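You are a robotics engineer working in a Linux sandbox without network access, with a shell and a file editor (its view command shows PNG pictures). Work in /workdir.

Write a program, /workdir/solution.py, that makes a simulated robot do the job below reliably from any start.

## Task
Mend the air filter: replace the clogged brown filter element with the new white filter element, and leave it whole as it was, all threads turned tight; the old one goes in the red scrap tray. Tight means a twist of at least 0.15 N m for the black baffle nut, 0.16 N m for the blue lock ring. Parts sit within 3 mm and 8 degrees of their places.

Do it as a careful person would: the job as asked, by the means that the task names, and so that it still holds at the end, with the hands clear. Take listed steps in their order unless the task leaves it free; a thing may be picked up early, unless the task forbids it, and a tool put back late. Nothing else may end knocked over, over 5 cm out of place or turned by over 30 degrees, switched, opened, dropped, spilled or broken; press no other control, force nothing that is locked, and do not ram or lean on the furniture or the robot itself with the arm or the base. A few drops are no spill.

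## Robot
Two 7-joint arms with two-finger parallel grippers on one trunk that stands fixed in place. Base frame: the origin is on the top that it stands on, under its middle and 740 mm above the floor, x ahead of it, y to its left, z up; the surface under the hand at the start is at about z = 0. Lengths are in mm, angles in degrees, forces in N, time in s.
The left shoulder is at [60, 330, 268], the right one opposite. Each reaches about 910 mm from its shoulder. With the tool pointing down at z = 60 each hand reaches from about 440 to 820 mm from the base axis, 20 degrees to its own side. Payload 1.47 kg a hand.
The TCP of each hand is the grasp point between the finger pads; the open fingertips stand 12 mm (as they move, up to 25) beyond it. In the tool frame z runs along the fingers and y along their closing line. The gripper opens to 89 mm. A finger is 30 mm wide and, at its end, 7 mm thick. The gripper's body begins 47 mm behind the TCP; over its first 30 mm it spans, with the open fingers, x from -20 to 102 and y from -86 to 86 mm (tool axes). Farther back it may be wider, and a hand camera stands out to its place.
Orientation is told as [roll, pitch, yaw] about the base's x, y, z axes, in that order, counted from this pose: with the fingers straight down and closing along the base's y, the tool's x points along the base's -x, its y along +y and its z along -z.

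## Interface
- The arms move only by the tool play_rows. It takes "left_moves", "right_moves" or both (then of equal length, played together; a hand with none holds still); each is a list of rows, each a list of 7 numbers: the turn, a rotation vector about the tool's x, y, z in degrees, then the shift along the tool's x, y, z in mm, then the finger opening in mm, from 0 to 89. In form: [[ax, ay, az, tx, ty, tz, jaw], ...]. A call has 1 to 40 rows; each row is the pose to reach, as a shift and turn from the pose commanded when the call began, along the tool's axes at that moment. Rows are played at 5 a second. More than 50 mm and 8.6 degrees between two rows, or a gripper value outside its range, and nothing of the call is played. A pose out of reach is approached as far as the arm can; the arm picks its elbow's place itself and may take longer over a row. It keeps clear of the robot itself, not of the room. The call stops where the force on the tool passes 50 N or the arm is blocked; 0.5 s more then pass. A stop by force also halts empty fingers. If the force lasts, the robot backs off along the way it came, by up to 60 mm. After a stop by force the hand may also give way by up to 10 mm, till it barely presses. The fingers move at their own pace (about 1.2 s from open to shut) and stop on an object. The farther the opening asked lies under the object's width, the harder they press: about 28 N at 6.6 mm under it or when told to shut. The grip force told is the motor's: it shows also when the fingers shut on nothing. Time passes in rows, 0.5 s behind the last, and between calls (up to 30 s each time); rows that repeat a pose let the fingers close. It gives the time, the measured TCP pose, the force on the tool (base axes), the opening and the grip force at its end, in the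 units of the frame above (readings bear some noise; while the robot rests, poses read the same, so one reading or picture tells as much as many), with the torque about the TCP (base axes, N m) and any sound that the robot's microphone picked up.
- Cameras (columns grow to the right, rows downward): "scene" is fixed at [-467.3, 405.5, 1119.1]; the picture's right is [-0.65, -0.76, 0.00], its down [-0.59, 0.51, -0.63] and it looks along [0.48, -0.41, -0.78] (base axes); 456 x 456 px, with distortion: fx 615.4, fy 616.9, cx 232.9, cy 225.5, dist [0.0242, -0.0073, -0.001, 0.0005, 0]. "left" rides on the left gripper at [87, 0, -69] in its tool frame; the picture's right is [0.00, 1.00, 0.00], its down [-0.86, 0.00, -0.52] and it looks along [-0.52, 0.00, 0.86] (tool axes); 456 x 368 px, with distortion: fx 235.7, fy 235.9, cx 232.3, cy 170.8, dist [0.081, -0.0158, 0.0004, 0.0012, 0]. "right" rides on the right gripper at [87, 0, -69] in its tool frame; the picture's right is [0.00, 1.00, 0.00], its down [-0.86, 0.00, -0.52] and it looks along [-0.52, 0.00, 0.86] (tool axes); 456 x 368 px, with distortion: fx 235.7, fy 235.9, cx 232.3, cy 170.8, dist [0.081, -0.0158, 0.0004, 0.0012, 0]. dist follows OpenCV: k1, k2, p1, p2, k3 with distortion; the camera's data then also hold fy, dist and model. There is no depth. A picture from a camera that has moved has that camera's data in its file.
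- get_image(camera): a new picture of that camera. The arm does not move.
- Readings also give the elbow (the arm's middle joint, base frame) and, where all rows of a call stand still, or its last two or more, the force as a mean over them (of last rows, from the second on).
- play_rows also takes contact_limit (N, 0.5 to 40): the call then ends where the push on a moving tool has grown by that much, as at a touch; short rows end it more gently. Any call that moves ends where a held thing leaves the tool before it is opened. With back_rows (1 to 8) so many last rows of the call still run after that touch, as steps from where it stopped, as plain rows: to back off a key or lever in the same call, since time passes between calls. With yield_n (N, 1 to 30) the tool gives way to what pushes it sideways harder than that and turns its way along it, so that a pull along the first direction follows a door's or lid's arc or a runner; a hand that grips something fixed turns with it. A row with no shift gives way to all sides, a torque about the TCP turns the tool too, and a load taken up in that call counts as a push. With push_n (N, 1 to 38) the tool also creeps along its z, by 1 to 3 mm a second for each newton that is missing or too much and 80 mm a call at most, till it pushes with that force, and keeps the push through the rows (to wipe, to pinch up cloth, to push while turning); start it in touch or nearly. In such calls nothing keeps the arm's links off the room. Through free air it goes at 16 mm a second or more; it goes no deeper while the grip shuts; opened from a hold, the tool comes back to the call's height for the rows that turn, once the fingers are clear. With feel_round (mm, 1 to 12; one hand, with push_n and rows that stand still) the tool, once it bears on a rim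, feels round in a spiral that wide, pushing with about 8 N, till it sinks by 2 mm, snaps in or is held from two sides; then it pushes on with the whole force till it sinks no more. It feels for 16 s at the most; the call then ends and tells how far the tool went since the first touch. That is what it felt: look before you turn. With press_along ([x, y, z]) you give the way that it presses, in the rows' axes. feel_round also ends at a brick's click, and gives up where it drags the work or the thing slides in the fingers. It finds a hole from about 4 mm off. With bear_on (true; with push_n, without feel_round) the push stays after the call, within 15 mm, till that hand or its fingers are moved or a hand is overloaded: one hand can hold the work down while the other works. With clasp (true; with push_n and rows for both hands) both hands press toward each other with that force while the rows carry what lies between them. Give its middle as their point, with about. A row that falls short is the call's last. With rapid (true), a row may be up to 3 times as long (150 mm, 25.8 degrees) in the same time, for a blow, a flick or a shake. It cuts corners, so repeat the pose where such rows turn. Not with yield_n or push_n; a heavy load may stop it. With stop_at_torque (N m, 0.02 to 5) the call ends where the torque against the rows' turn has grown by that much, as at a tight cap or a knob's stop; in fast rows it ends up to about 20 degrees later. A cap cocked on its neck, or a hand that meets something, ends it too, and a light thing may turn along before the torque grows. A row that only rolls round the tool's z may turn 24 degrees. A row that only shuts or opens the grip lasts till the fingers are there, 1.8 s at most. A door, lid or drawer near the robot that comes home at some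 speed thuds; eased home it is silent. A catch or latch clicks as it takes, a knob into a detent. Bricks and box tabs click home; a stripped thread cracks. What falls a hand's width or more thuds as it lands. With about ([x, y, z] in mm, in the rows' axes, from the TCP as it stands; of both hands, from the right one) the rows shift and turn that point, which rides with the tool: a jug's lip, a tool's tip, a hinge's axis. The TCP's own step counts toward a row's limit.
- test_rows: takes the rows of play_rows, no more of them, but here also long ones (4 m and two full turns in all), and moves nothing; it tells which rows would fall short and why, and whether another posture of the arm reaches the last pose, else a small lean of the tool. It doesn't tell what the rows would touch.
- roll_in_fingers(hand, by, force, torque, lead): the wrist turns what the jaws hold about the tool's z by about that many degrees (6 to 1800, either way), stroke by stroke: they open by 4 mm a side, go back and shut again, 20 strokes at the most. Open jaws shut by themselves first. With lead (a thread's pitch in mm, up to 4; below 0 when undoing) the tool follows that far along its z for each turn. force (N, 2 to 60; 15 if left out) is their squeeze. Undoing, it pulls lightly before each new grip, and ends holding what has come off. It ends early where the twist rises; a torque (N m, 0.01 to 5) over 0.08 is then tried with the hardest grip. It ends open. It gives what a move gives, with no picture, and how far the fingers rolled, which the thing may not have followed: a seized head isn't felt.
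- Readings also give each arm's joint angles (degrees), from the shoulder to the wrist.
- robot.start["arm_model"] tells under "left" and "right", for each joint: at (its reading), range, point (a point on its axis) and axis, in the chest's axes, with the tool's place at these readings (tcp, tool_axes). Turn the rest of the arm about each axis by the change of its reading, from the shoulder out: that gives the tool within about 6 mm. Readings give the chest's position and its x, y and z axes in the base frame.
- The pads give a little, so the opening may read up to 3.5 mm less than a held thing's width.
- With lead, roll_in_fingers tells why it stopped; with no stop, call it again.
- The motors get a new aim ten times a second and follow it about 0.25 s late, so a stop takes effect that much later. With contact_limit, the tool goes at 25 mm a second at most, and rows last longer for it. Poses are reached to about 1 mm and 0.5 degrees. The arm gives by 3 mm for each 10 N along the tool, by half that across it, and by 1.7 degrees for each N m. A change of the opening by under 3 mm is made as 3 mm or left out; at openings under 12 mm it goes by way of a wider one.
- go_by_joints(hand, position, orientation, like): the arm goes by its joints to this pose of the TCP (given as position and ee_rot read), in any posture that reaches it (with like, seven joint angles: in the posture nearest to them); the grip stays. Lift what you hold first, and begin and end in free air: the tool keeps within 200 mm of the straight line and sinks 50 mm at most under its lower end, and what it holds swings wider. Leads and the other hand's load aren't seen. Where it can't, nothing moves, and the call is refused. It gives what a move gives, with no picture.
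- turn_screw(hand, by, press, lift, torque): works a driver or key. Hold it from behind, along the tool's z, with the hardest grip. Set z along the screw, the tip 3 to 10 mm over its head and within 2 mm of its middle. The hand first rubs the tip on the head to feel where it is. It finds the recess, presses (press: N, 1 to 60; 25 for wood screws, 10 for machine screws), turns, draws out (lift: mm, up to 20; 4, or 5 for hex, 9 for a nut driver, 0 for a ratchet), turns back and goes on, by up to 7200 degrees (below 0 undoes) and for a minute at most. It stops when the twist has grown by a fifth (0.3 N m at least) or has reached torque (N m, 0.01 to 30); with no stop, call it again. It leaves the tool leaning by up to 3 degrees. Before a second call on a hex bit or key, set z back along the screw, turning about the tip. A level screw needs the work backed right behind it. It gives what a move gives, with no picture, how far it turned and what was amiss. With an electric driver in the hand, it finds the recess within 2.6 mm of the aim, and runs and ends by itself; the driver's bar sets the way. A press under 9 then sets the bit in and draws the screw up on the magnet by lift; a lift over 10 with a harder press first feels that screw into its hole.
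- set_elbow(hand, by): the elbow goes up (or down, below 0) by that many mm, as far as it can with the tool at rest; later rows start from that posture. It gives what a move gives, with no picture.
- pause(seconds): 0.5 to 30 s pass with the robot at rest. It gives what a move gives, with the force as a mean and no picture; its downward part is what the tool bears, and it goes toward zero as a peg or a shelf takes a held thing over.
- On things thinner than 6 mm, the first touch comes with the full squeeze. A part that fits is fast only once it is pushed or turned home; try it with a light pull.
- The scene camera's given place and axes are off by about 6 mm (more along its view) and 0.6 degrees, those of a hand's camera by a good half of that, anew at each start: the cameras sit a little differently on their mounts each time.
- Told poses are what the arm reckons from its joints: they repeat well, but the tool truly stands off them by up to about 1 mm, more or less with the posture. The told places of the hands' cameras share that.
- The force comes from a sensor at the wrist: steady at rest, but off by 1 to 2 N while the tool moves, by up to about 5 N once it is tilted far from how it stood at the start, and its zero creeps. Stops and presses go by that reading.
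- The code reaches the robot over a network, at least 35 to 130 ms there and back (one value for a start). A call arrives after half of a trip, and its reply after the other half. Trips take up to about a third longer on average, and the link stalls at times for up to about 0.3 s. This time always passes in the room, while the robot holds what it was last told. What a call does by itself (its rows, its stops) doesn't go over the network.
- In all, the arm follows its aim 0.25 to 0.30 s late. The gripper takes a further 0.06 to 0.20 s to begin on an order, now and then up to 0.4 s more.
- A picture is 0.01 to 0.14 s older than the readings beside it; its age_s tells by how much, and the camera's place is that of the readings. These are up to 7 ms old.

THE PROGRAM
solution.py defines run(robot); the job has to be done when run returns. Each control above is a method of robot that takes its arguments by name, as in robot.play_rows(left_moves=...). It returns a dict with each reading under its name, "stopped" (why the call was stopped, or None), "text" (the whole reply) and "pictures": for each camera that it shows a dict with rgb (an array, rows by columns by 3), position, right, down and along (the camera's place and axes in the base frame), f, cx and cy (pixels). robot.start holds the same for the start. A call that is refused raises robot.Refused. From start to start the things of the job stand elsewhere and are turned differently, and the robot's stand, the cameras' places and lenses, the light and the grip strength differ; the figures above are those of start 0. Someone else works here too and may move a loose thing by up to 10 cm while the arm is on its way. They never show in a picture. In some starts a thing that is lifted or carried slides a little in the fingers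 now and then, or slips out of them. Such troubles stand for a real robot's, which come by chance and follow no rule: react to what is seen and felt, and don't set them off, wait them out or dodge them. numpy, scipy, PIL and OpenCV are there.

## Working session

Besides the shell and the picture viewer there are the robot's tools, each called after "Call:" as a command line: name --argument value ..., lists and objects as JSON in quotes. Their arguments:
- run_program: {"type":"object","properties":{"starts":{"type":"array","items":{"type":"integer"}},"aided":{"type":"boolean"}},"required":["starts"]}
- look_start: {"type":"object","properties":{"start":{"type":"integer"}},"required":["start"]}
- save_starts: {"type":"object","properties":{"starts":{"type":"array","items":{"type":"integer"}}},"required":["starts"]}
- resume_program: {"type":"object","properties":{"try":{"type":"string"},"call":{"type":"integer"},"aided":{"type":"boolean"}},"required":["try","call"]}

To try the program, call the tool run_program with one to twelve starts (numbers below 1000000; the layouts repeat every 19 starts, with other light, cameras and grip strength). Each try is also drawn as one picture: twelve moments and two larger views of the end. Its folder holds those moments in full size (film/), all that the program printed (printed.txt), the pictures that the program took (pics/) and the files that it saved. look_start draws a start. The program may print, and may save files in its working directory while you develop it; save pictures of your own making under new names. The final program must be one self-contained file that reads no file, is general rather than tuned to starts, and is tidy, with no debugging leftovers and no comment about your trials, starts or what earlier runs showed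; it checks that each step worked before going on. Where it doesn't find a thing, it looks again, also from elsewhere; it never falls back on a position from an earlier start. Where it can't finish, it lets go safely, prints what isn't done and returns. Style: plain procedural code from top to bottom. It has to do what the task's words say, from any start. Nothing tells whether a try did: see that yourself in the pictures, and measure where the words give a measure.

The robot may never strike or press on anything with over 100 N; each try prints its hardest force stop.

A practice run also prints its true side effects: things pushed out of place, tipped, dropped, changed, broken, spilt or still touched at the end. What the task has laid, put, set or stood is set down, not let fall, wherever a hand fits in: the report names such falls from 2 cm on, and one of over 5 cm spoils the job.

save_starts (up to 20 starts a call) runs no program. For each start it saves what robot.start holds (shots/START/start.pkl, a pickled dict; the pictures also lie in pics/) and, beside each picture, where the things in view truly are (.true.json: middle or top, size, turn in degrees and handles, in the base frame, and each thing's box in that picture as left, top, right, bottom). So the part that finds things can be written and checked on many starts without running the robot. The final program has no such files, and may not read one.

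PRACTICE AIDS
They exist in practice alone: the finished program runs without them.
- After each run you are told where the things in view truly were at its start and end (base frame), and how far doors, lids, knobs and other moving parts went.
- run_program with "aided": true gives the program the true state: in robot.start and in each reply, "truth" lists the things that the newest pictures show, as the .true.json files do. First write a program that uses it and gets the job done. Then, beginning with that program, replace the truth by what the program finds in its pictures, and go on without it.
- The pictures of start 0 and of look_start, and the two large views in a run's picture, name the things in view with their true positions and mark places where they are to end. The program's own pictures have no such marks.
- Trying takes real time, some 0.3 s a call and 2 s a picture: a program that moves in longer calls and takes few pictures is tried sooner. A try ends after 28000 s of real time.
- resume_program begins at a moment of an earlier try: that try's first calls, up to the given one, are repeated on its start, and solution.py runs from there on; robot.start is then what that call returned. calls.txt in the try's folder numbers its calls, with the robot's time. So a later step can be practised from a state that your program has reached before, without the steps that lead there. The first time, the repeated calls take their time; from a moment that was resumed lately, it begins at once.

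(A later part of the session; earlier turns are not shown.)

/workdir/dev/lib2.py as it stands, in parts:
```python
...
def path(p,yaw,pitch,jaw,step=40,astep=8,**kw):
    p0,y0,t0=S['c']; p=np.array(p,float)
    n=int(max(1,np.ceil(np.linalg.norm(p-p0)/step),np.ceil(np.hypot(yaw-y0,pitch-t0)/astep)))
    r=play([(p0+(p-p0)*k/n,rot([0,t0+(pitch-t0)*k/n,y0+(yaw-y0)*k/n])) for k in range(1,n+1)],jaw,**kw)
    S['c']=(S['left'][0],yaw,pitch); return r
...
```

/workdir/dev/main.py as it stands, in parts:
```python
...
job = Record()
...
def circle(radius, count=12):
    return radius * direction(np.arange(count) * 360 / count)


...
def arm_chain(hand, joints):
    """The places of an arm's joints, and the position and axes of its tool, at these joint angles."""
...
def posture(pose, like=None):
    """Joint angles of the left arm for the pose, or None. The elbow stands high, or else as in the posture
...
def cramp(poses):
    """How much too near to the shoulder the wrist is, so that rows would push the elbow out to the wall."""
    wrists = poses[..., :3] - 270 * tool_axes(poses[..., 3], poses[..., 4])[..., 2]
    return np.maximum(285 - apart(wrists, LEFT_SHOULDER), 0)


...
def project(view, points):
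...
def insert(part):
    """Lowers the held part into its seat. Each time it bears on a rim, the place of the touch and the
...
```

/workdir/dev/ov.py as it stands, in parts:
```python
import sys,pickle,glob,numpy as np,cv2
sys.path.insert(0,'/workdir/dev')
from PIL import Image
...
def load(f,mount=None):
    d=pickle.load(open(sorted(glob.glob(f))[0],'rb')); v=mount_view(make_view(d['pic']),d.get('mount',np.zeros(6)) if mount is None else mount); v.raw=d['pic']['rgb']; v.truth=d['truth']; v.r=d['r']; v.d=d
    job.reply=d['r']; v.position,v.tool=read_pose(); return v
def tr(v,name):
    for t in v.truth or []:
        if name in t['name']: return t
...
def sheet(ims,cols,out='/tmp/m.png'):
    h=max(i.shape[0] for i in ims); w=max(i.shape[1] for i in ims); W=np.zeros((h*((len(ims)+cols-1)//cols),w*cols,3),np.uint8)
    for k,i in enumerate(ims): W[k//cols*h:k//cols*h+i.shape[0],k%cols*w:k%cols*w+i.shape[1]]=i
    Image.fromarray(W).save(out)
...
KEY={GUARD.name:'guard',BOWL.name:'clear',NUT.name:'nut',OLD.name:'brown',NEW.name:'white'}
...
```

View /workdir/runs/034_start42/film.png

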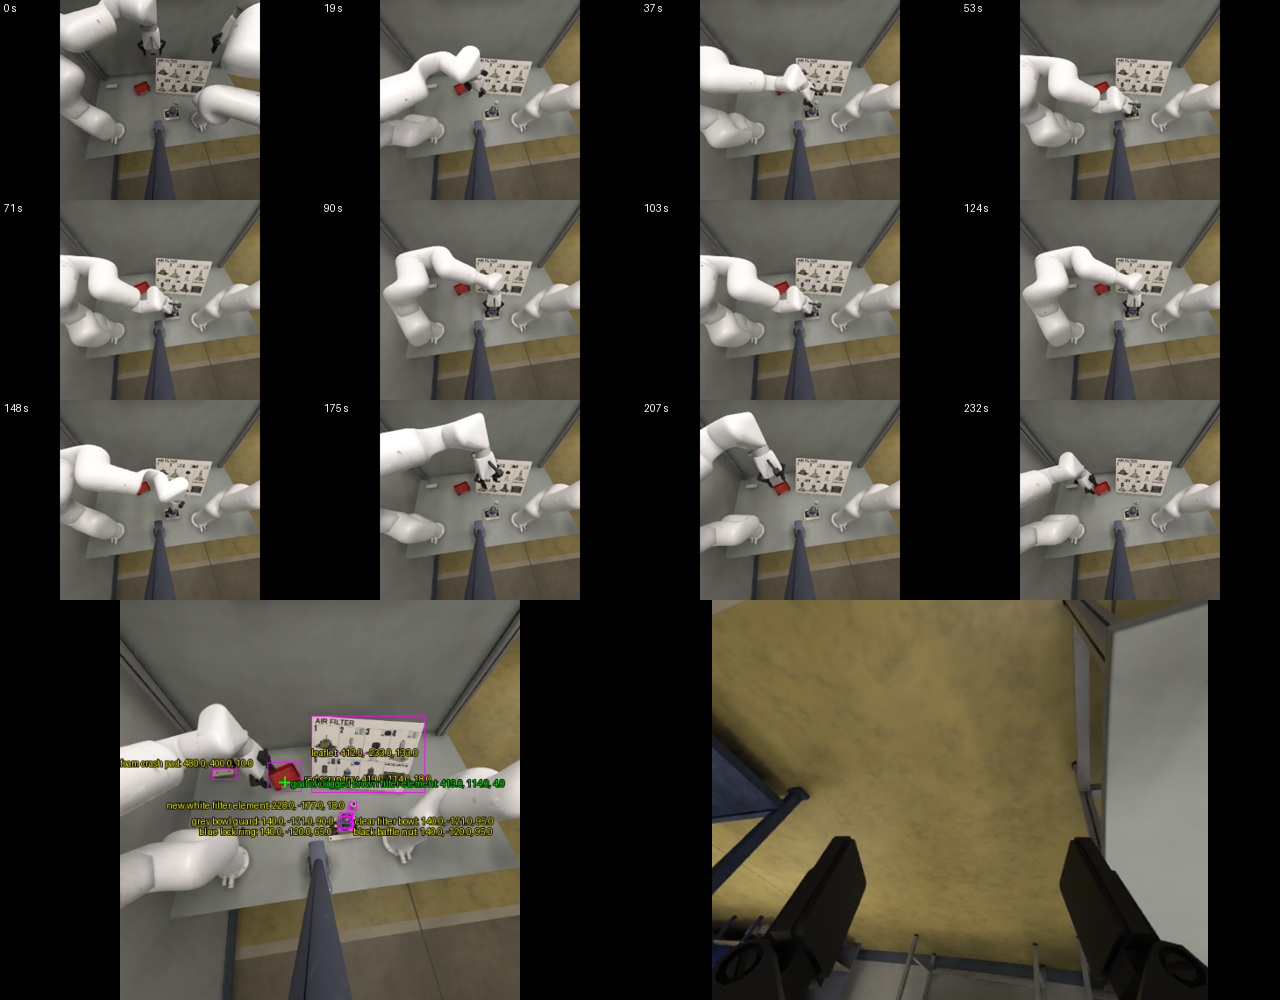

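```bash
cd /workdir && time python3 dev/t13.py dropB 2>&1 | cut -c1-110 | awk '{print}' | head -130
```

```text
0 024_dropB brown  ok  sc 0.78 other 0.41 err 0.3 tilt 90/90 t 1.4
0 025_dropB brown  ok  sc 0.82 other 0.35 err 1.1 tilt 90/90 t 1.0
1 024_dropB brown  BAD sc 0.53 other 0.52 err 15.3 tilt 90/26 t 1.3
1 025_dropB brown  BAD sc 0.45 other 0.20 err 16.0 tilt 90/26 t 1.4
10 024_dropB brown  BAD sc 0.60 other 0.54 err 268.9 tilt 90/0 t 1.8
10 025_dropB brown  BAD sc 0.57 other 0.52 err 270.6 tilt 90/0 t 1.8
11 024_dropB brown  ok  sc 0.81 other 0.68 err 0.6 tilt 90/90 t 1.7
11 025_dropB brown  ok  sc 0.81 other 0.58 err 0.9 tilt 90/90 t 1.7
13 024_dropB brown  BAD sc 0.30 other 0.29 err 330.9 tilt 0/90 t 0.1
13 025_dropB brown  ok  sc 0.73 other 0.65 err 0.9 tilt 90/90 t 1.4
14 024_dropB brown  ok  sc 0.81 other 0.63 err 0.6 tilt 90/90 t 1.8
14 025_dropB brown  ok  sc 0.72 other 0.41 err 0.8 tilt 90/90 t 0.7
17 024_dropB brown  ok  sc 0.87 other 0.56 err 0.9 tilt 0/0 t 1.7
17 025_dropB brown  ok  sc 0.89 other 0.61 err 0.7 tilt 0/0 t 1.7
2 024_dropB brown  BAD sc 0.52 other 0.42 err 31.6 tilt 90/90 t 0.8
2 025_dropB brown  BAD sc 0.37 other 0.33 err 318.8 tilt 90/90 t 0.7
4 024_dropB brown  ok  sc 0.77 other 0.46 err 0.4 tilt 90/90 t 1.8
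4 025_dropB brown  ok  sc 0.79 other 0.51 err 0.4 tilt 90/90 t 1.7
6 024_dropB brown  BAD sc 0.57 other 0.56 err 362.6 tilt 90/85 t 1.7
6 025_dropB brown  BAD sc 0.61 other 0.56 err 49.3 tilt 90/85 t 1.0
7 024_dropB brown  ok  sc 0.86 other 0.61 err 1.0 tilt 0/180 t 1.7
7 025_dropB brown  ok  sc 0.86 other 0.59 err 0.7 tilt 0/180 t 1.3
9 024_dropB brown  ok  sc 0.75 other 0.38 err 0.7 tilt 90/90 t 0.7
9 025_dropB brown  ok  sc 0.80 other 0.34 err 0.8 tilt 90/90 t 0.5
0 016_dropB clear  ok  sc 0.55 other 0.34 err 0.8 tilt 92/92 t 1.7
0 017_dropB clear  ok  sc 0.51 other 0.28 err 0.8 tilt 92/92 t 1.7
1 016_dropB clear  ok  sc 0.51 other 0.30 err 0.1 tilt 92/92 t 1.0
1 017_dropB clear  ok  sc 0.49 other 0.27 err 0.8 tilt 92/92 t 1.1
10 016_dropB clear  ok  sc 0.48 other 0.42 err 0.5 tilt 92/92 t 2.4
10 017_dropB clear  ok  sc 0.44 other 0.37 err 0.9 tilt 92/92 t 1.7
11 016_dropB clear  ok  sc 0.49 other 0.36 err 1.1 tilt 92/92 t 1.1
11 017_dropB clear  ok  sc 0.50 other 0.34 err 1.9 tilt 92/92 t 1.0
13 016_dropB clear  ok  sc 0.50 other 0.39 err 0.3 tilt 92/92 t 2.3
13 017_dropB clear  BAD sc 0.42 other 0.26 err 6.0 tilt 92/92 t 1.1
14 016_dropB clear  ok  sc 0.49 other 0.33 err 1.4 tilt 92/91 t 1.1
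14 017_dropB clear  ok  sc 0.47 other 0.29 err 1.5 tilt 92/91 t 1.1
17 016_dropB clear  BAD sc 0.29 other 0.27 err 253.6 tilt 92/92 t 2.9
17 017_dropB clear  ok  sc 0.38 other 0.33 err 0.8 tilt 92/92 t 1.1
2 016_dropB clear  BAD sc 0.38 other 0.25 err 218.9 tilt 0/89 t 0.1
2 017_dropB clear  BAD sc 0.17 other 0.00 err 209.4 tilt 0/89 t 0.1
4 016_dropB clear  ok  sc 0.51 other 0.23 err 0.9 tilt 92/92 t 2.8
4 017_dropB clear  BAD sc 0.50 other 0.49 err 276.9 tilt 92/92 t 2.9
6 016_dropB clear  ok  sc 0.50 other 0.30 err 1.4 tilt 92/92 t 1.1
6 017_dropB clear  ok  sc 0.43 other 0.26 err 0.7 tilt 92/92 t 1.0
7 016_dropB clear  BAD sc 0.43 other 0.14 err 330.4 tilt 92/100 t 2.6
7 017_dropB clear  BAD sc 0.34 other 0.33 err 20.3 tilt 92/100 t 0.8
9 016_dropB clear  ok  sc 0.53 other 0.32 err 2.2 tilt 92/92 t 2.4
9 017_dropB clear  ok  sc 0.53 other 0.44 err 1.6 tilt 92/92 t 1.4
0 012_dropB guard  ok  sc 0.74 other 0.43 err 0.6 tilt 0/0 t 1.1
0 013_dropB guard  ok  sc 0.76 other 0.44 err 0.7 tilt 0/0 t 1.2
1 012_dropB guard  ok  sc 0.73 other 0.43 err 1.1 tilt 0/0 t 1.2
1 013_dropB guard  ok  sc 0.74 other 0.40 err 0.9 tilt 0/0 t 1.2
10 012_dropB guard  ok  sc 0.75 other 0.40 err 1.1 tilt 0/0 t 1.2
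10 013_dropB guard  ok  sc 0.78 other 0.39 err 1.2 tilt 0/0 t 1.2
11 012_dropB guard  BAD sc 0.38 other 0.37 err 17.2 tilt 0/121 t 1.3
11 013_dropB guard  BAD sc 0.36 other 0.34 err 18.1 tilt 96/121 t 1.2
13 012_dropB guard  ok  sc 0.71 other 0.43 err 1.0 tilt 0/0 t 1.2
13 013_dropB guard  ok  sc 0.75 other 0.45 err 0.9 tilt 0/0 t 1.1
14 012_dropB guard  ok  sc 0.69 other 0.39 err 0.3 tilt 0/0 t 1.2
14 013_dropB guard  ok  sc 0.70 other 0.42 err 0.6 tilt 0/0 t 1.3
17 012_dropB guard  ok  sc 0.74 other 0.40 err 2.6 tilt 96/96 t 1.3
17 013_dropB guard  BAD sc 0.26 other 0.22 err 29.5 tilt 0/96 t 0.1
2 012_dropB guard  ok  sc 0.72 other 0.45 err 0.4 tilt 0/0 t 1.2
2 013_dropB guard  ok  sc 0.75 other 0.42 err 0.4 tilt 0/0 t 1.2
4 012_dropB guard  ok  sc 0.74 other 0.43 err 0.5 tilt 0/0 t 1.2
4 013_dropB guard  ok  sc 0.76 other 0.41 err 0.4 tilt 0/0 t 1.2
6 012_dropB guard  BAD sc 0.28 other 0.24 err 22.2 tilt 0/96 t 0.1
6 013_dropB guard  BAD sc 0.31 other 0.25 err 62.7 tilt 0/96 t 0.1
7 012_dropB guard  ok  sc 0.72 other 0.40 err 1.3 tilt 0/0 t 0.9
7 013_dropB guard  ok  sc 0.76 other 0.40 err 1.4 tilt 0/0 t 0.7
9 012_dropB guard  BAD sc 0.47 other 0.36 err 20.1 tilt 96/99 t 0.7
9 013_dropB guard  BAD sc 0.48 other 0.39 err 20.4 tilt 96/99 t 0.7
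0 020_dropB nut    ok  sc 0.68 other 0.65 err 0.7 tilt 88/87 t 1.4
0 021_dropB nut    ok  sc 0.75 other 0.72 err 1.1 tilt 88/87 t 1.5
1 020_dropB nut    ok  sc 0.80 other 0.70 err 0.3 tilt 0/0 t 1.7
1 021_dropB nut    ok  sc 0.82 other 0.70 err 0.8 tilt 0/0 t 1.7
10 020_dropB nut    BAD sc 0.63 other 0.61 err 156.1 tilt 88/0 t 1.6
10 021_dropB nut    BAD sc 0.59 other 0.59 err 30.9 tilt 88/0 t 1.5
11 020_dropB nut    ok  sc 0.74 other 0.68 err 1.0 tilt 0/0 t 1.6
11 021_dropB nut    ok  sc 0.73 other 0.62 err 1.1 tilt 0/0 t 1.6
13 020_dropB nut    ok  sc 0.68 other 0.64 err 2.4 tilt 88/87 t 1.6
13 021_dropB nut    BAD sc 0.47 other 0.46 err 51.3 tilt 0/87 t 1.6
14 020_dropB nut    ok  sc 0.67 other 0.66 err 1.0 tilt 180/180 t 1.6
14 021_dropB nut    BAD sc 0.76 other 0.74 err 1.6 tilt 0/180 t 1.6
17 020_dropB nut    BAD sc 0.76 other 0.69 err 7.8 tilt 0/87 t 1.5
17 021_dropB nut    ok  sc 0.66 other 0.65 err 2.0 tilt 88/87 t 1.5
2 020_dropB nut    ok  sc 0.82 other 0.68 err 0.4 tilt 0/0 t 1.7
2 021_dropB nut    ok  sc 0.78 other 0.69 err 0.5 tilt 0/0 t 1.7
4 020_dropB nut    BAD sc 0.69 other 0.65 err 159.5 tilt 88/17 t 1.5
4 021_dropB nut    BAD sc 0.69 other 0.50 err 4.0 tilt 0/17 t 1.2
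6 020_dropB nut    BAD sc 0.69 other 0.67 err 67.6 tilt 88/0 t 1.5
6 021_dropB nut    BAD sc 0.61 other 0.60 err 127.1 tilt 88/0 t 1.5
7 020_dropB nut    ok  sc 0.82 other 0.69 err 0.3 tilt 0/0 t 1.0
7 021_dropB nut    ok  sc 0.76 other 0.66 err 0.6 tilt 0/0 t 0.8
9 020_dropB nut    BAD sc 0.73 other 0.73 err 1.3 tilt 0/180 t 0.5
9 021_dropB nut    BAD sc 0.77 other 0.75 err 1.5 tilt 0/180 t 0.3
0 030_dropB white  ok  sc 0.66 other 0.35 err 0.3 tilt 90/90 t 1.6
0 031_dropB white  ok  sc 0.80 other 0.33 err 0.7 tilt 90/90 t 1.6
1 030_dropB white  ok  sc 0.69 other 0.49 err 1.2 tilt 0/180 t 1.5
1 031_dropB white  ok  sc 0.72 other 0.47 err 1.0 tilt 0/180 t 1.6
10 030_dropB white  BAD sc 0.62 other 0.59 err 295.2 tilt 90/90 t 1.7
10 031_dropB white  ok  sc 0.60 other 0.46 err 1.3 tilt 90/90 t 1.6
11 033_dropB white  ok  sc 0.58 other 0.52 err 1.3 tilt 90/90 t 1.7
11 034_dropB white  ok  sc 0.80 other 0.34 err 1.4 tilt 90/90 t 1.7
13 030_dropB white  ok  sc 0.78 other 0.37 err 0.7 tilt 90/90 t 1.6
13 031_dropB white  ok  sc 0.62 other 0.53 err 0.4 tilt 90/90 t 1.6
14 030_dropB white  ok  sc 0.57 other 0.48 err 0.7 tilt 90/90 t 1.7
14 031_dropB white  ok  sc 0.59 other 0.47 err 0.4 tilt 90/90 t 1.4
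2 030_dropB white  ok  sc 0.66 other 0.43 err 0.4 tilt 0/0 t 1.0
2 031_dropB white  ok  sc 0.69 other 0.49 err 0.2 tilt 0/0 t 1.7
4 030_dropB white  ok  sc 0.63 other 0.55 err 1.0 tilt 90/90 t 1.6
4 031_dropB white  ok  sc 0.64 other 0.54 err 0.8 tilt 90/90 t 1.6
6 030_dropB white  ok  sc 0.73 other 0.59 err 1.0 tilt 0/0 t 1.7
6 031_dropB white  ok  sc 0.72 other 0.40 err 1.2 tilt 0/0 t 1.6
9 030_dropB white  BAD sc 0.55 other 0.44 err 26.1 tilt 90/70 t 1.1
9 031_dropB white  BAD sc 0.67 other 0.41 err 7.9 tilt 90/70 t 0.9
real	0m35.696s
user	1m6.191s
sys	0m2.835s
```

```bash
cd /workdir && cat > dev/t14.py <<'E'
import sys; sys.path.insert(0,'/workdir/dev')
from ov import *
ims=[]
for spec in sys.argv[1:]:
    s,n=spec.split(':'); v=load('/workdir/runs/033_start%s/%s_*.pkl'%(s,n)); nm=v.d['stack'][-1][6:]; t=tr(v,KEY[nm])
    a=np.ascontiguousarray((255*(v.raw/255)**0.7).astype(np.uint8))
    if t: cv2.circle(a,tuple(int(x) for x in project(v,np.array(t['centre']))),30,(255,0,0),1)
    cv2.putText(a,spec+' '+KEY[nm],(5,15),0,0.5,(255,255,0)); ims.append(a); print(spec,t and (t['centre'],t['tilt']),v.position.round(),v.d['axis'])
sheet(ims,4)
E
python3 dev/t14.py 1:024 10:024 13:024 2:024 6:024 17:016 2:016 7:016 11:012 6:012 9:012 10:020 4:020 6:020 9:030 17:013
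```

```text
1:024 ([325.0, -27.0, 27.0], 26) [325. -27. 190.] [ 190.65 -170.13    0.  ]
10:024 ([215.0, -62.0, 33.0], 0) [215. -62. 190.] [ 190.24 -169.31    0.  ]
13:024 ([302.0, -72.0, 12.0], 90) [302. -72. 190.] [ 190.22 -169.72    0.  ]
2:024 ([327.0, -201.0, 15.0], 90) [ 327. -201.  190.] [ 140.35 -120.22    0.  ]
6:024 ([255.0, 65.0, 58.0], 85) [255.  65. 190.] [190.31 -70.09   0.  ]
17:016 ([205.0, -173.0, 20.0], 92) [ 205. -173.  190.] [ 139.78 -219.88    0.  ]
2:016 ([388.0, -132.0, 22.0], 89) [375. -77. 190.] [ 140.35 -120.22    0.  ]
7:016 ([213.0, -168.0, 23.0], 100) [ 213. -168.  190.] [ 140.06 -169.42    0.  ]
11:012 ([291.0, -78.0, 34.0], 121) [291. -78. 189.] [ 189.44 -169.84    0.  ]
6:012 ([249.0, 56.0, 25.0], 96) [249.  56. 190.] [190.31 -70.09   0.  ]
9:012 ([202.0, -98.0, 26.0], 99) [202. -98. 190.] [ 189.87 -219.72    0.  ]
10:020 ([209.0, -58.0, 7.0], 0) [209. -58. 190.] [ 190.24 -169.31    0.  ]
4:020 ([204.0, -83.0, 11.0], 17) [204. -83. 190.] [ 139.55 -120.06    0.  ]
6:020 ([205.0, 19.0, 7.0], 0) [205.  19. 190.] [190.31 -70.09   0.  ]
9:030 ([211.0, -147.0, 20.0], 70) [ 211. -147.  190.] [ 189.87 -219.72    0.  ]
17:013 ([253.0, -120.0, 25.0], 96) [ 253. -120.  150.] [ 139.78 -219.88    0.  ]
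```

View /tmp/m.png

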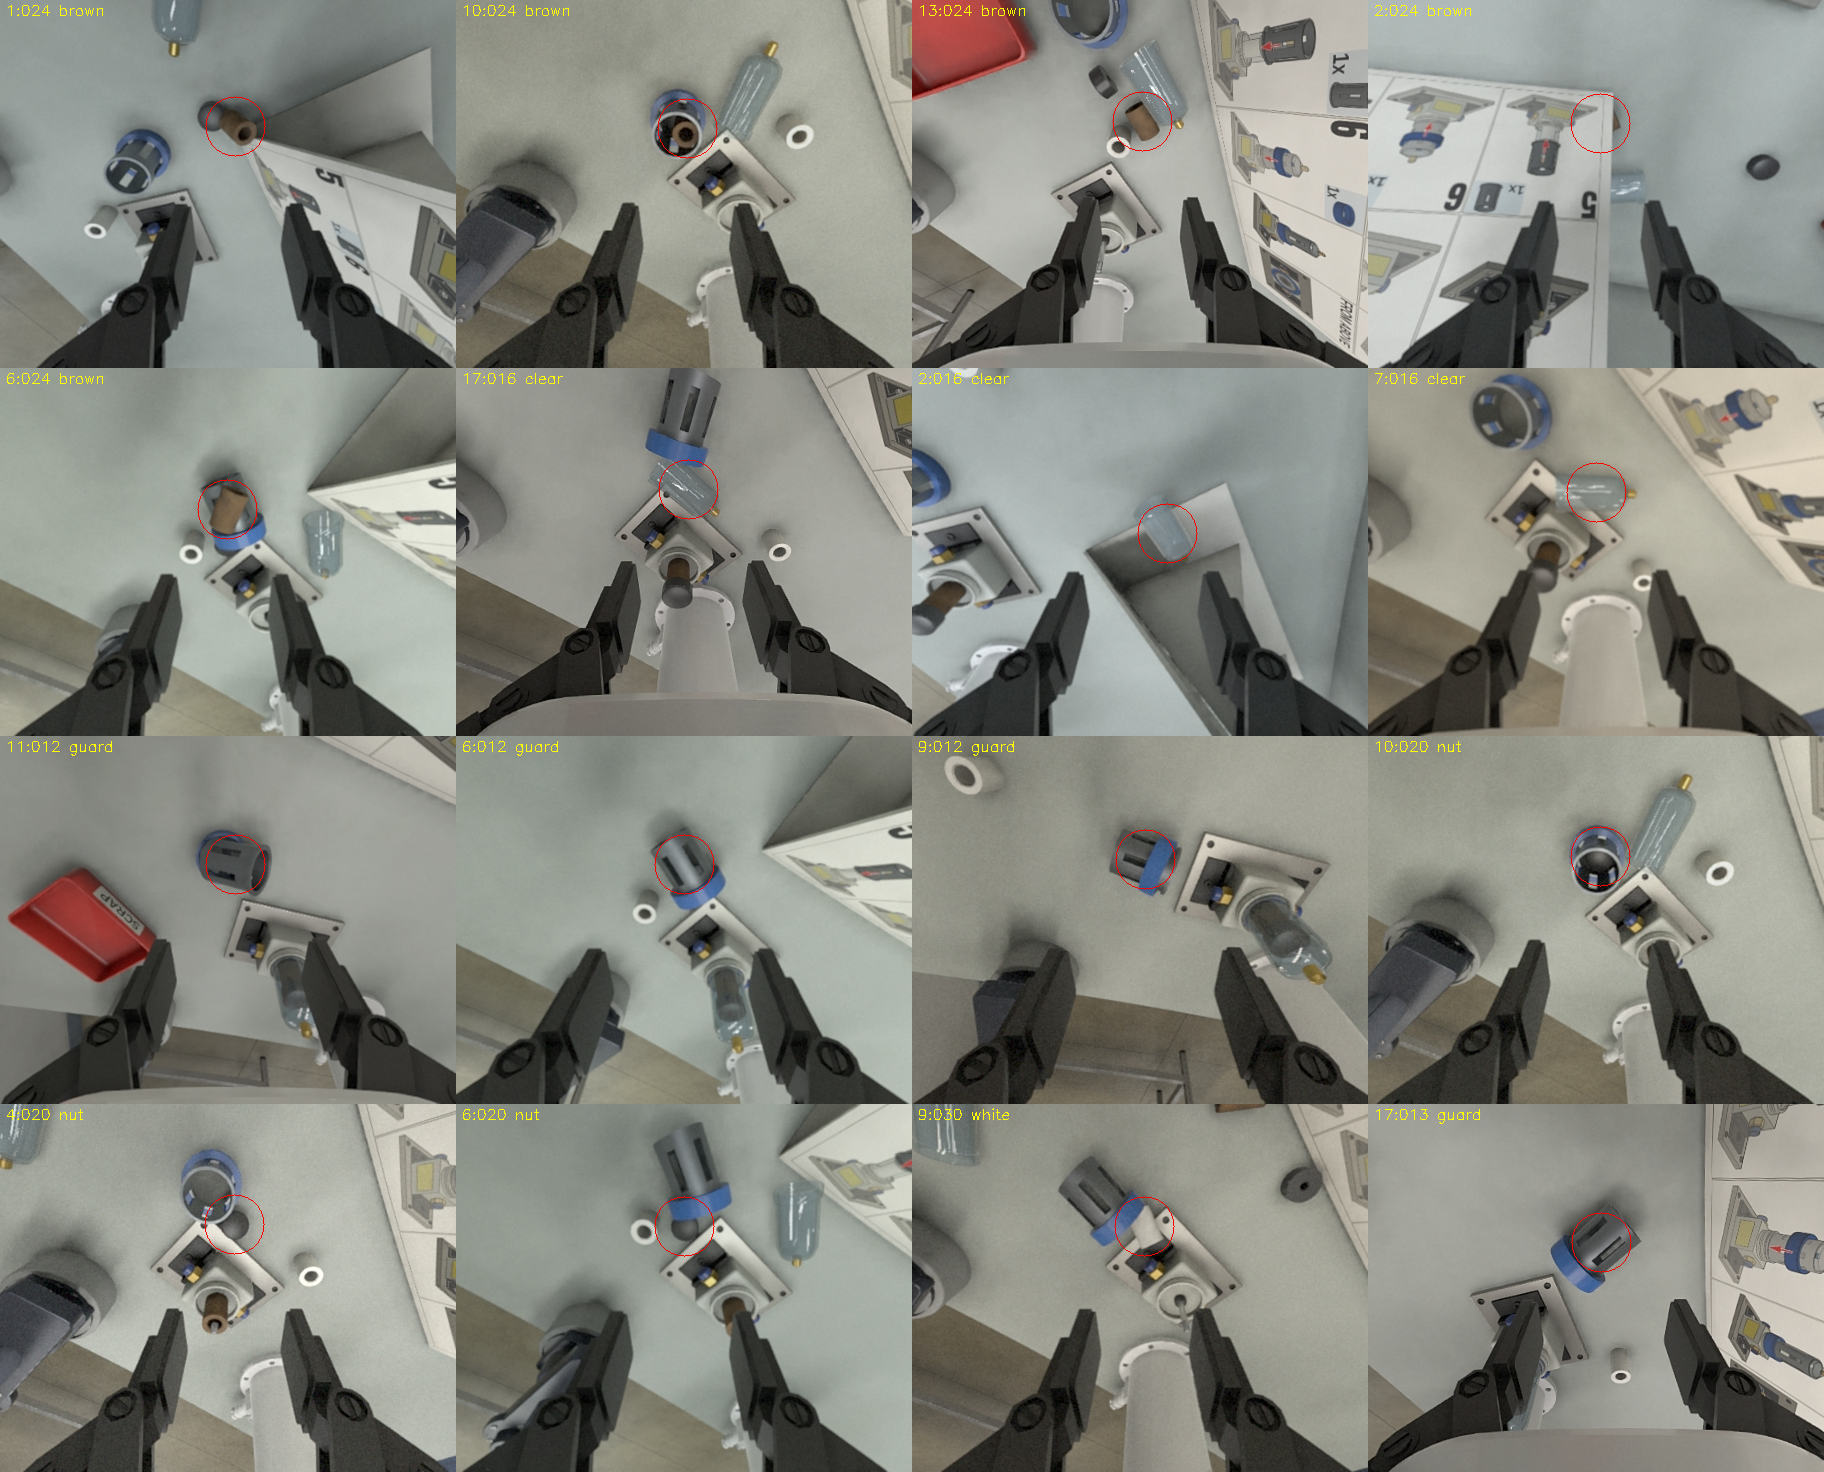

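```bash
cd /workdir && cat dev/ang.py; python3 dev/ang.py 029 032; grep -h "tight at" runs/029_start*/printed.txt runs/032_start*/printed.txt | sort | uniq -c; awk '/> wrench lock/,/< wrench/' runs/032_start9/log.txt | cut -c1-190; awk '/> run_down lock/,/< run_down/' runs/032_start9/log.txt | tail -7| cut -c1-260
```

```text
import pickle,glob,sys
for d in sorted(sum([glob.glob(f'/workdir/runs/{a}_start*') for a in sys.argv[1:]],[])):
    o={}
    for f in sorted(glob.glob(d+'/*.pkl')):
        p=pickle.load(open(f,'rb')); st=' '.join(p['stack'])
        for key,nm in (('nut','baffle nut'),('ring','lock ring')):
            t=[t for t in p['truth'] or [] if key in t['name']]
            if not t: continue
            if 'seen_height' in st and nm in st: o[key+'0']=t[0]['yaw']
            if 'tighten '+nm in st: o[key+'1']=t[0]['yaw']
            if 'pick_up' in st and nm in st: o.setdefault(key+'_off',t[0]['yaw'])
    print(d.split('/')[-1],o,[ (o[k+'0']-o[k+'1']+180)%360-180 for k in ('nut','ring') if k+'0' in o and k+'1' in o])
029_start12 {'ring_off': -45.0, 'nut_off': 40.0} []
029_start13 {'ring_off': -46.0, 'nut_off': 37.0, 'nut0': 46.0, 'nut1': 35.0, 'ring0': -46.0, 'ring1': -46.0} [11.0, 0.0]
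029_start14 {'ring_off': -47.0, 'nut_off': 35.0, 'nut0': 36.0, 'nut1': 25.0, 'ring0': -47.0, 'ring1': -45.0} [11.0, -2.0]
029_start15 {'ring_off': -44.0, 'nut_off': 42.0, 'nut0': 152.0, 'nut1': 135.0, 'ring0': -44.0, 'ring1': -42.0} [17.0, -2.0]
029_start16 {'ring_off': -47.0, 'nut_off': 34.0, 'nut0': 35.0, 'nut1': 22.0, 'ring0': -48.0, 'ring1': -47.0} [13.0, -1.0]
029_start17 {'ring_off': -47.0, 'nut_off': 37.0, 'nut0': 38.0, 'nut1': 26.0, 'ring0': -47.0, 'ring1': -60.0} [12.0, 13.0]
029_start18 {'ring_off': -48.0, 'nut_off': 36.0, 'nut0': 36.0, 'nut1': 24.0, 'ring0': -47.0, 'ring1': -47.0} [12.0, 0.0]
029_start19 {'ring_off': -44.0, 'nut_off': 38.0, 'nut0': 38.0, 'nut1': 21.0, 'ring0': -44.0, 'ring1': -43.0} [17.0, -1.0]
029_start20 {'ring_off': -46.0, 'nut_off': 39.0, 'nut0': 40.0, 'nut1': 22.0, 'ring0': -45.0, 'ring1': -46.0} [18.0, 1.0]
029_start7 {'ring_off': -43.0, 'nut_off': 41.0, 'nut0': 41.0, 'nut1': 22.0, 'ring0': -42.0, 'ring1': -41.0} [19.0, -1.0]
029_start8 {'ring_off': -46.0, 'nut_off': 36.0, 'nut0': 36.0, 'nut1': 21.0, 'ring0': -45.0, 'ring1': -44.0} [15.0, -1.0]
029_start9 {'ring_off': -45.0, 'nut_off': 39.0} []
032_start12 {'ring_off': -44.0, 'nut_off': 43.0, 'nut0': 43.0, 'nut1': 28.0, 'ring0': -43.0, 'ring1': -44.0} [15.0, 1.0]
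032_start16 {'ring_off': -45.0, 'nut_off': 35.0, 'nut0': 35.0, 'nut1': 25.0, 'ring0': -45.0, 'ring1': -41.0} [10.0, -4.0]
032_start19 {'ring_off': -44.0, 'nut_off': 33.0, 'nut0': 33.0, 'nut1': 20.0, 'ring0': -43.0, 'ring1': -35.0} [13.0, -8.0]
032_start9 {'ring_off': -46.0, 'nut_off': 42.0, 'nut0': 42.0, 'nut1': 30.0, 'ring0': -46.0, 'ring1': -41.0} [12.0, -5.0]
      1 The baffle nut is tight at 0.24 N m.
      1 The baffle nut is tight at 0.27 N m.
      1 The baffle nut is tight at 0.28 N m.
      1 The baffle nut is tight at 0.29 N m.
      2 The lock ring is tight at 0.27 N m.
      1 The lock ring is tight at 0.30 N m.
      1 The lock ring is tight at 0.32 N m.
  > wrench lock ring
    #516 play 1 t 988.7 [193.2, -213.1, 80.2] [0.0, 29.9, 70.4] F [1.2, -0.3, -0.8] T [-0.05, -0.12, 0.07] w 58.0 21.1 E [158.0, 205.0, 519.9] 
    #517 play 3 t 989.9 [193.4, -213.2, 80.2] [0.0, 29.9, 69.1] F [1.8, -0.9, -0.8] T [-0.01, -0.05, 0.32] w 58.0 21.2 E [160.1, 205.8, 519.1] 
    #518 play 1 t 991.1 [192.6, -213.4, 80.3] [0.0, 29.9, 68.1] F [-0.7, -0.1, -1.1] T [-0.05, -0.05, 0.02] w 68.0 0.0 E [161.1, 205.8, 519.0] 
    #519 play 1 t 991.9 [192.9, -212.2, 80.4] [0.0, 29.9, 70.1] F [-1.0, -0.1, -0.8] T [-0.03, -0.07, 0.04] w 68.0 0.1 E [158.0, 206.0, 520.0] 
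  < wrench  0.30 
    #510 play 1 t 972.5 [198.0, -221.5, 82.0] [-0.1, 29.8, -10.0] F [1.0, -0.3, -0.1] T [0.04, 0.17, -0.03] w 68.0 0.1 E [223.1, 148.1, 438.1] 
    #511 play 11 t 975.5 [192.2, -212.3, 80.8] [0.0, 30.0, 69.9] F [-0.8, -0.3, -1.0] T [-0.01, -0.06, 0.02] w 68.3 0.1 E [157.0, 205.9, 521.0] 
    #512 play 1 t 977.2 [193.4, -212.7, 81.2] [-0.1, 30.1, 70.0] F [1.4, 0.3, 1.4] T [0.0, -0.07, 0.03] w 57.1 19.1 E [157.0, 205.9, 521.0] 
    #513 play 27 t 983.6 [197.6, -220.8, 81.5] [-0.3, 30.0, -4.3] F [3.3, -3.0, -0.2] T [0.04, 0.13, -0.23] w 57.1 16.8 E [225.0, 158.0, 445.9] stopped in row 26 (left hand): the torque grew by the amount asked; the commanded pose is now the measured one
    #514 play 1 t 984.4 [197.4, -220.4, 81.1] [0.0, 30.2, -4.2] F [0.8, -0.3, -0.2] T [0.03, 0.14, -0.03] w 68.3 0.0 E [226.1, 156.9, 445.0] 
    #515 play 10 t 987.4 [192.5, -212.4, 80.1] [0.1, 29.9, 70.4] F [-0.8, -0.3, -1.1] T [-0.04, -0.05, 0.02] w 68.3 0.0 E [157.9, 206.0, 519.9] 
  < run_down  5.70 
```

```bash
cd /workdir && cat > dev/t15.py <<'E'
import sys,pickle; sys.path.insert(0,'/workdir/dev')
from main import *
st=pickle.load(open('/workdir/shots/0/start.pkl','rb')); job.robot=Record(start=st)
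for z,pitch in ((35,65),(190,65),(32,-30),(170,-30)):
  print('z',z,'pitch',pitch); yaws=range(-60,320,20); print('           ',' '.join('%4d'%y for y in yaws))
  for xy in ((200,-60),(240,30),(330,-50),(330,60),(400,60),(330,180),(430,180),(250,-200)):
    row=[]
    for yaw in yaws:
        p=np.array([*xy,z,yaw,pitch],float); j=posture(p)
        row.append('   .' if j is None else '%4d'%(arm_chain('left',j)[0][3][2]) if not cramp(p) else '   c')
    print('%-11s'%(xy,),' '.join(row))
E
python3 dev/t15.py
```

```text
z 35 pitch 65
             -60  -40  -20    0   20   40   60   80  100  120  140  160  180  200  220  240  260  280  300
(200, -60)   354  378  411  446  477  503  492    c    c    c    c  503  502  476  445  410  377  354  338
(240, 30)    409  421  439  462  486  508  520    c    .    .    .    c  528  510  488  464  441  423  410
(330, -50)     .    .  320  378  425  463  492  513    c    c    c  148  504  480  446  404  353  284    .
(330, 60)    373  386  401  426  454  482  506  525    c    .    .    c    c  516  495  468  440  413  393
(400, 60)    296  313  336  372  412  450  481  506  524    c    c    c  526  509  486  455  418  378  340
(330, 180)   355  433  442  454  470  489  508  525    .    .    .    .    c    .  528  511  491  472  455
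(430, 180)   330  352  366  383  409  441  470  496  518    .    c    .    c    c  515  493  465  434  403
(250, -200)    .    .    .  323  399  446  476  406  417  416  405  476  445  397  319    .    .    .    .
z 190 pitch 65
             -60  -40  -20    0   20   40   60   80  100  120  140  160  180  200  220  240  260  280  300
(200, -60)   419  444  477  511  539  558  565    c    c    c    c  565  558  538  510  476  443  418  403
(240, 30)    473  485  502  524  545  561  565    c    c    .    c    .  563  561  546  526  504  486  475
(330, -50)     .    .  387  446  492  528  552  563    c    c    c  454  559  542  513  472  421  344    .
(330, 60)    436  451  466  490  518  542  560  565    c    c    .    c    c  564  552  531  504  477  457
(400, 60)    360  376  399  439  479  515  543  560  565    c    c    c  564  562  546  520  485  445  405
(330, 180)   469  494  505  515  530  547  560  565    c    .    .    .    .    c  561  561  548  532  516
(430, 180)   387  415  431  447  475  505  534  554  565    c    c    c    c    c  564  551  528  499  468
(250, -200)    .    .    .  397  470  514  541  552  530  529  507  540  513  469  394    .    .    .    .
z 32 pitch -30
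             -60  -40  -20    0   20   40   60   80  100  120  140  160  180  200  220  240  260  280  300
(200, -60)     c  525  547  542  533  522  510  501  496  496  501  511  522  533  542  547    .    c    c
(240, 30)      c    c    c  558  553  547  539  531  526  524  525  531  538  546  553  558    c    c    c
(330, -50)     .  527  535  532  524  512  497  482  471  465  467  476  489  504  518  529  535  517  530
(330, 60)      c    c    c  554  551  544  535  526  517  512  511  514  521  531  540  548  552    c    c
(400, 60)    529  537  532  544  540  533  522  509  497  488  484  487  495  507  520  531  540  538  530
(330, 180)     .    c    .    c    c  562  558  553  546  541  538  538  541  546  552  558  562    c    c
(430, 180)   523    .    c    c  551  548  541  532  521  511  505  503  506  513  523  534  543  549  552
(250, -200)  500  503  498  486  468  443  416  389  371  371  390  417  444  468  487  499  503  500  495
z 170 pitch -30
             -60  -40  -20    0   20   40   60   80  100  120  140  160  180  200  220  240  260  280  300
(200, -60)     c  551  561  565  561  554  545  536  532  532  537  545  554  561  565  563  554    c    c
(240, 30)      .    .    c  519  554  565  563  559  555  553  555  558  562  565  562  551    c    c    c
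(330, -50)   562  565  565  563  557  548  535  521  509  503  505  514  527  541  553  561  564  565  565
(330, 60)      .    .    c  548  560  565  562  556  549  545  544  547  553  559  564  565  560    c    c
(400, 60)      .  563  563  564  565  562  554  544  533  525  522  524  532  543  553  561  565  565  563
(330, 180)     .    .    .    c    c  532  554  564  565  563  562  562  563  565  565  560  549    c    c
(430, 180)     .    .    c    c  560  564  565  560  553  545  539  537  540  547  555  561  565  564  560
(250, -200)  551  548  542  530  511  486  455  422  395  396  423  456  487  512  531  543  549  551  539
```

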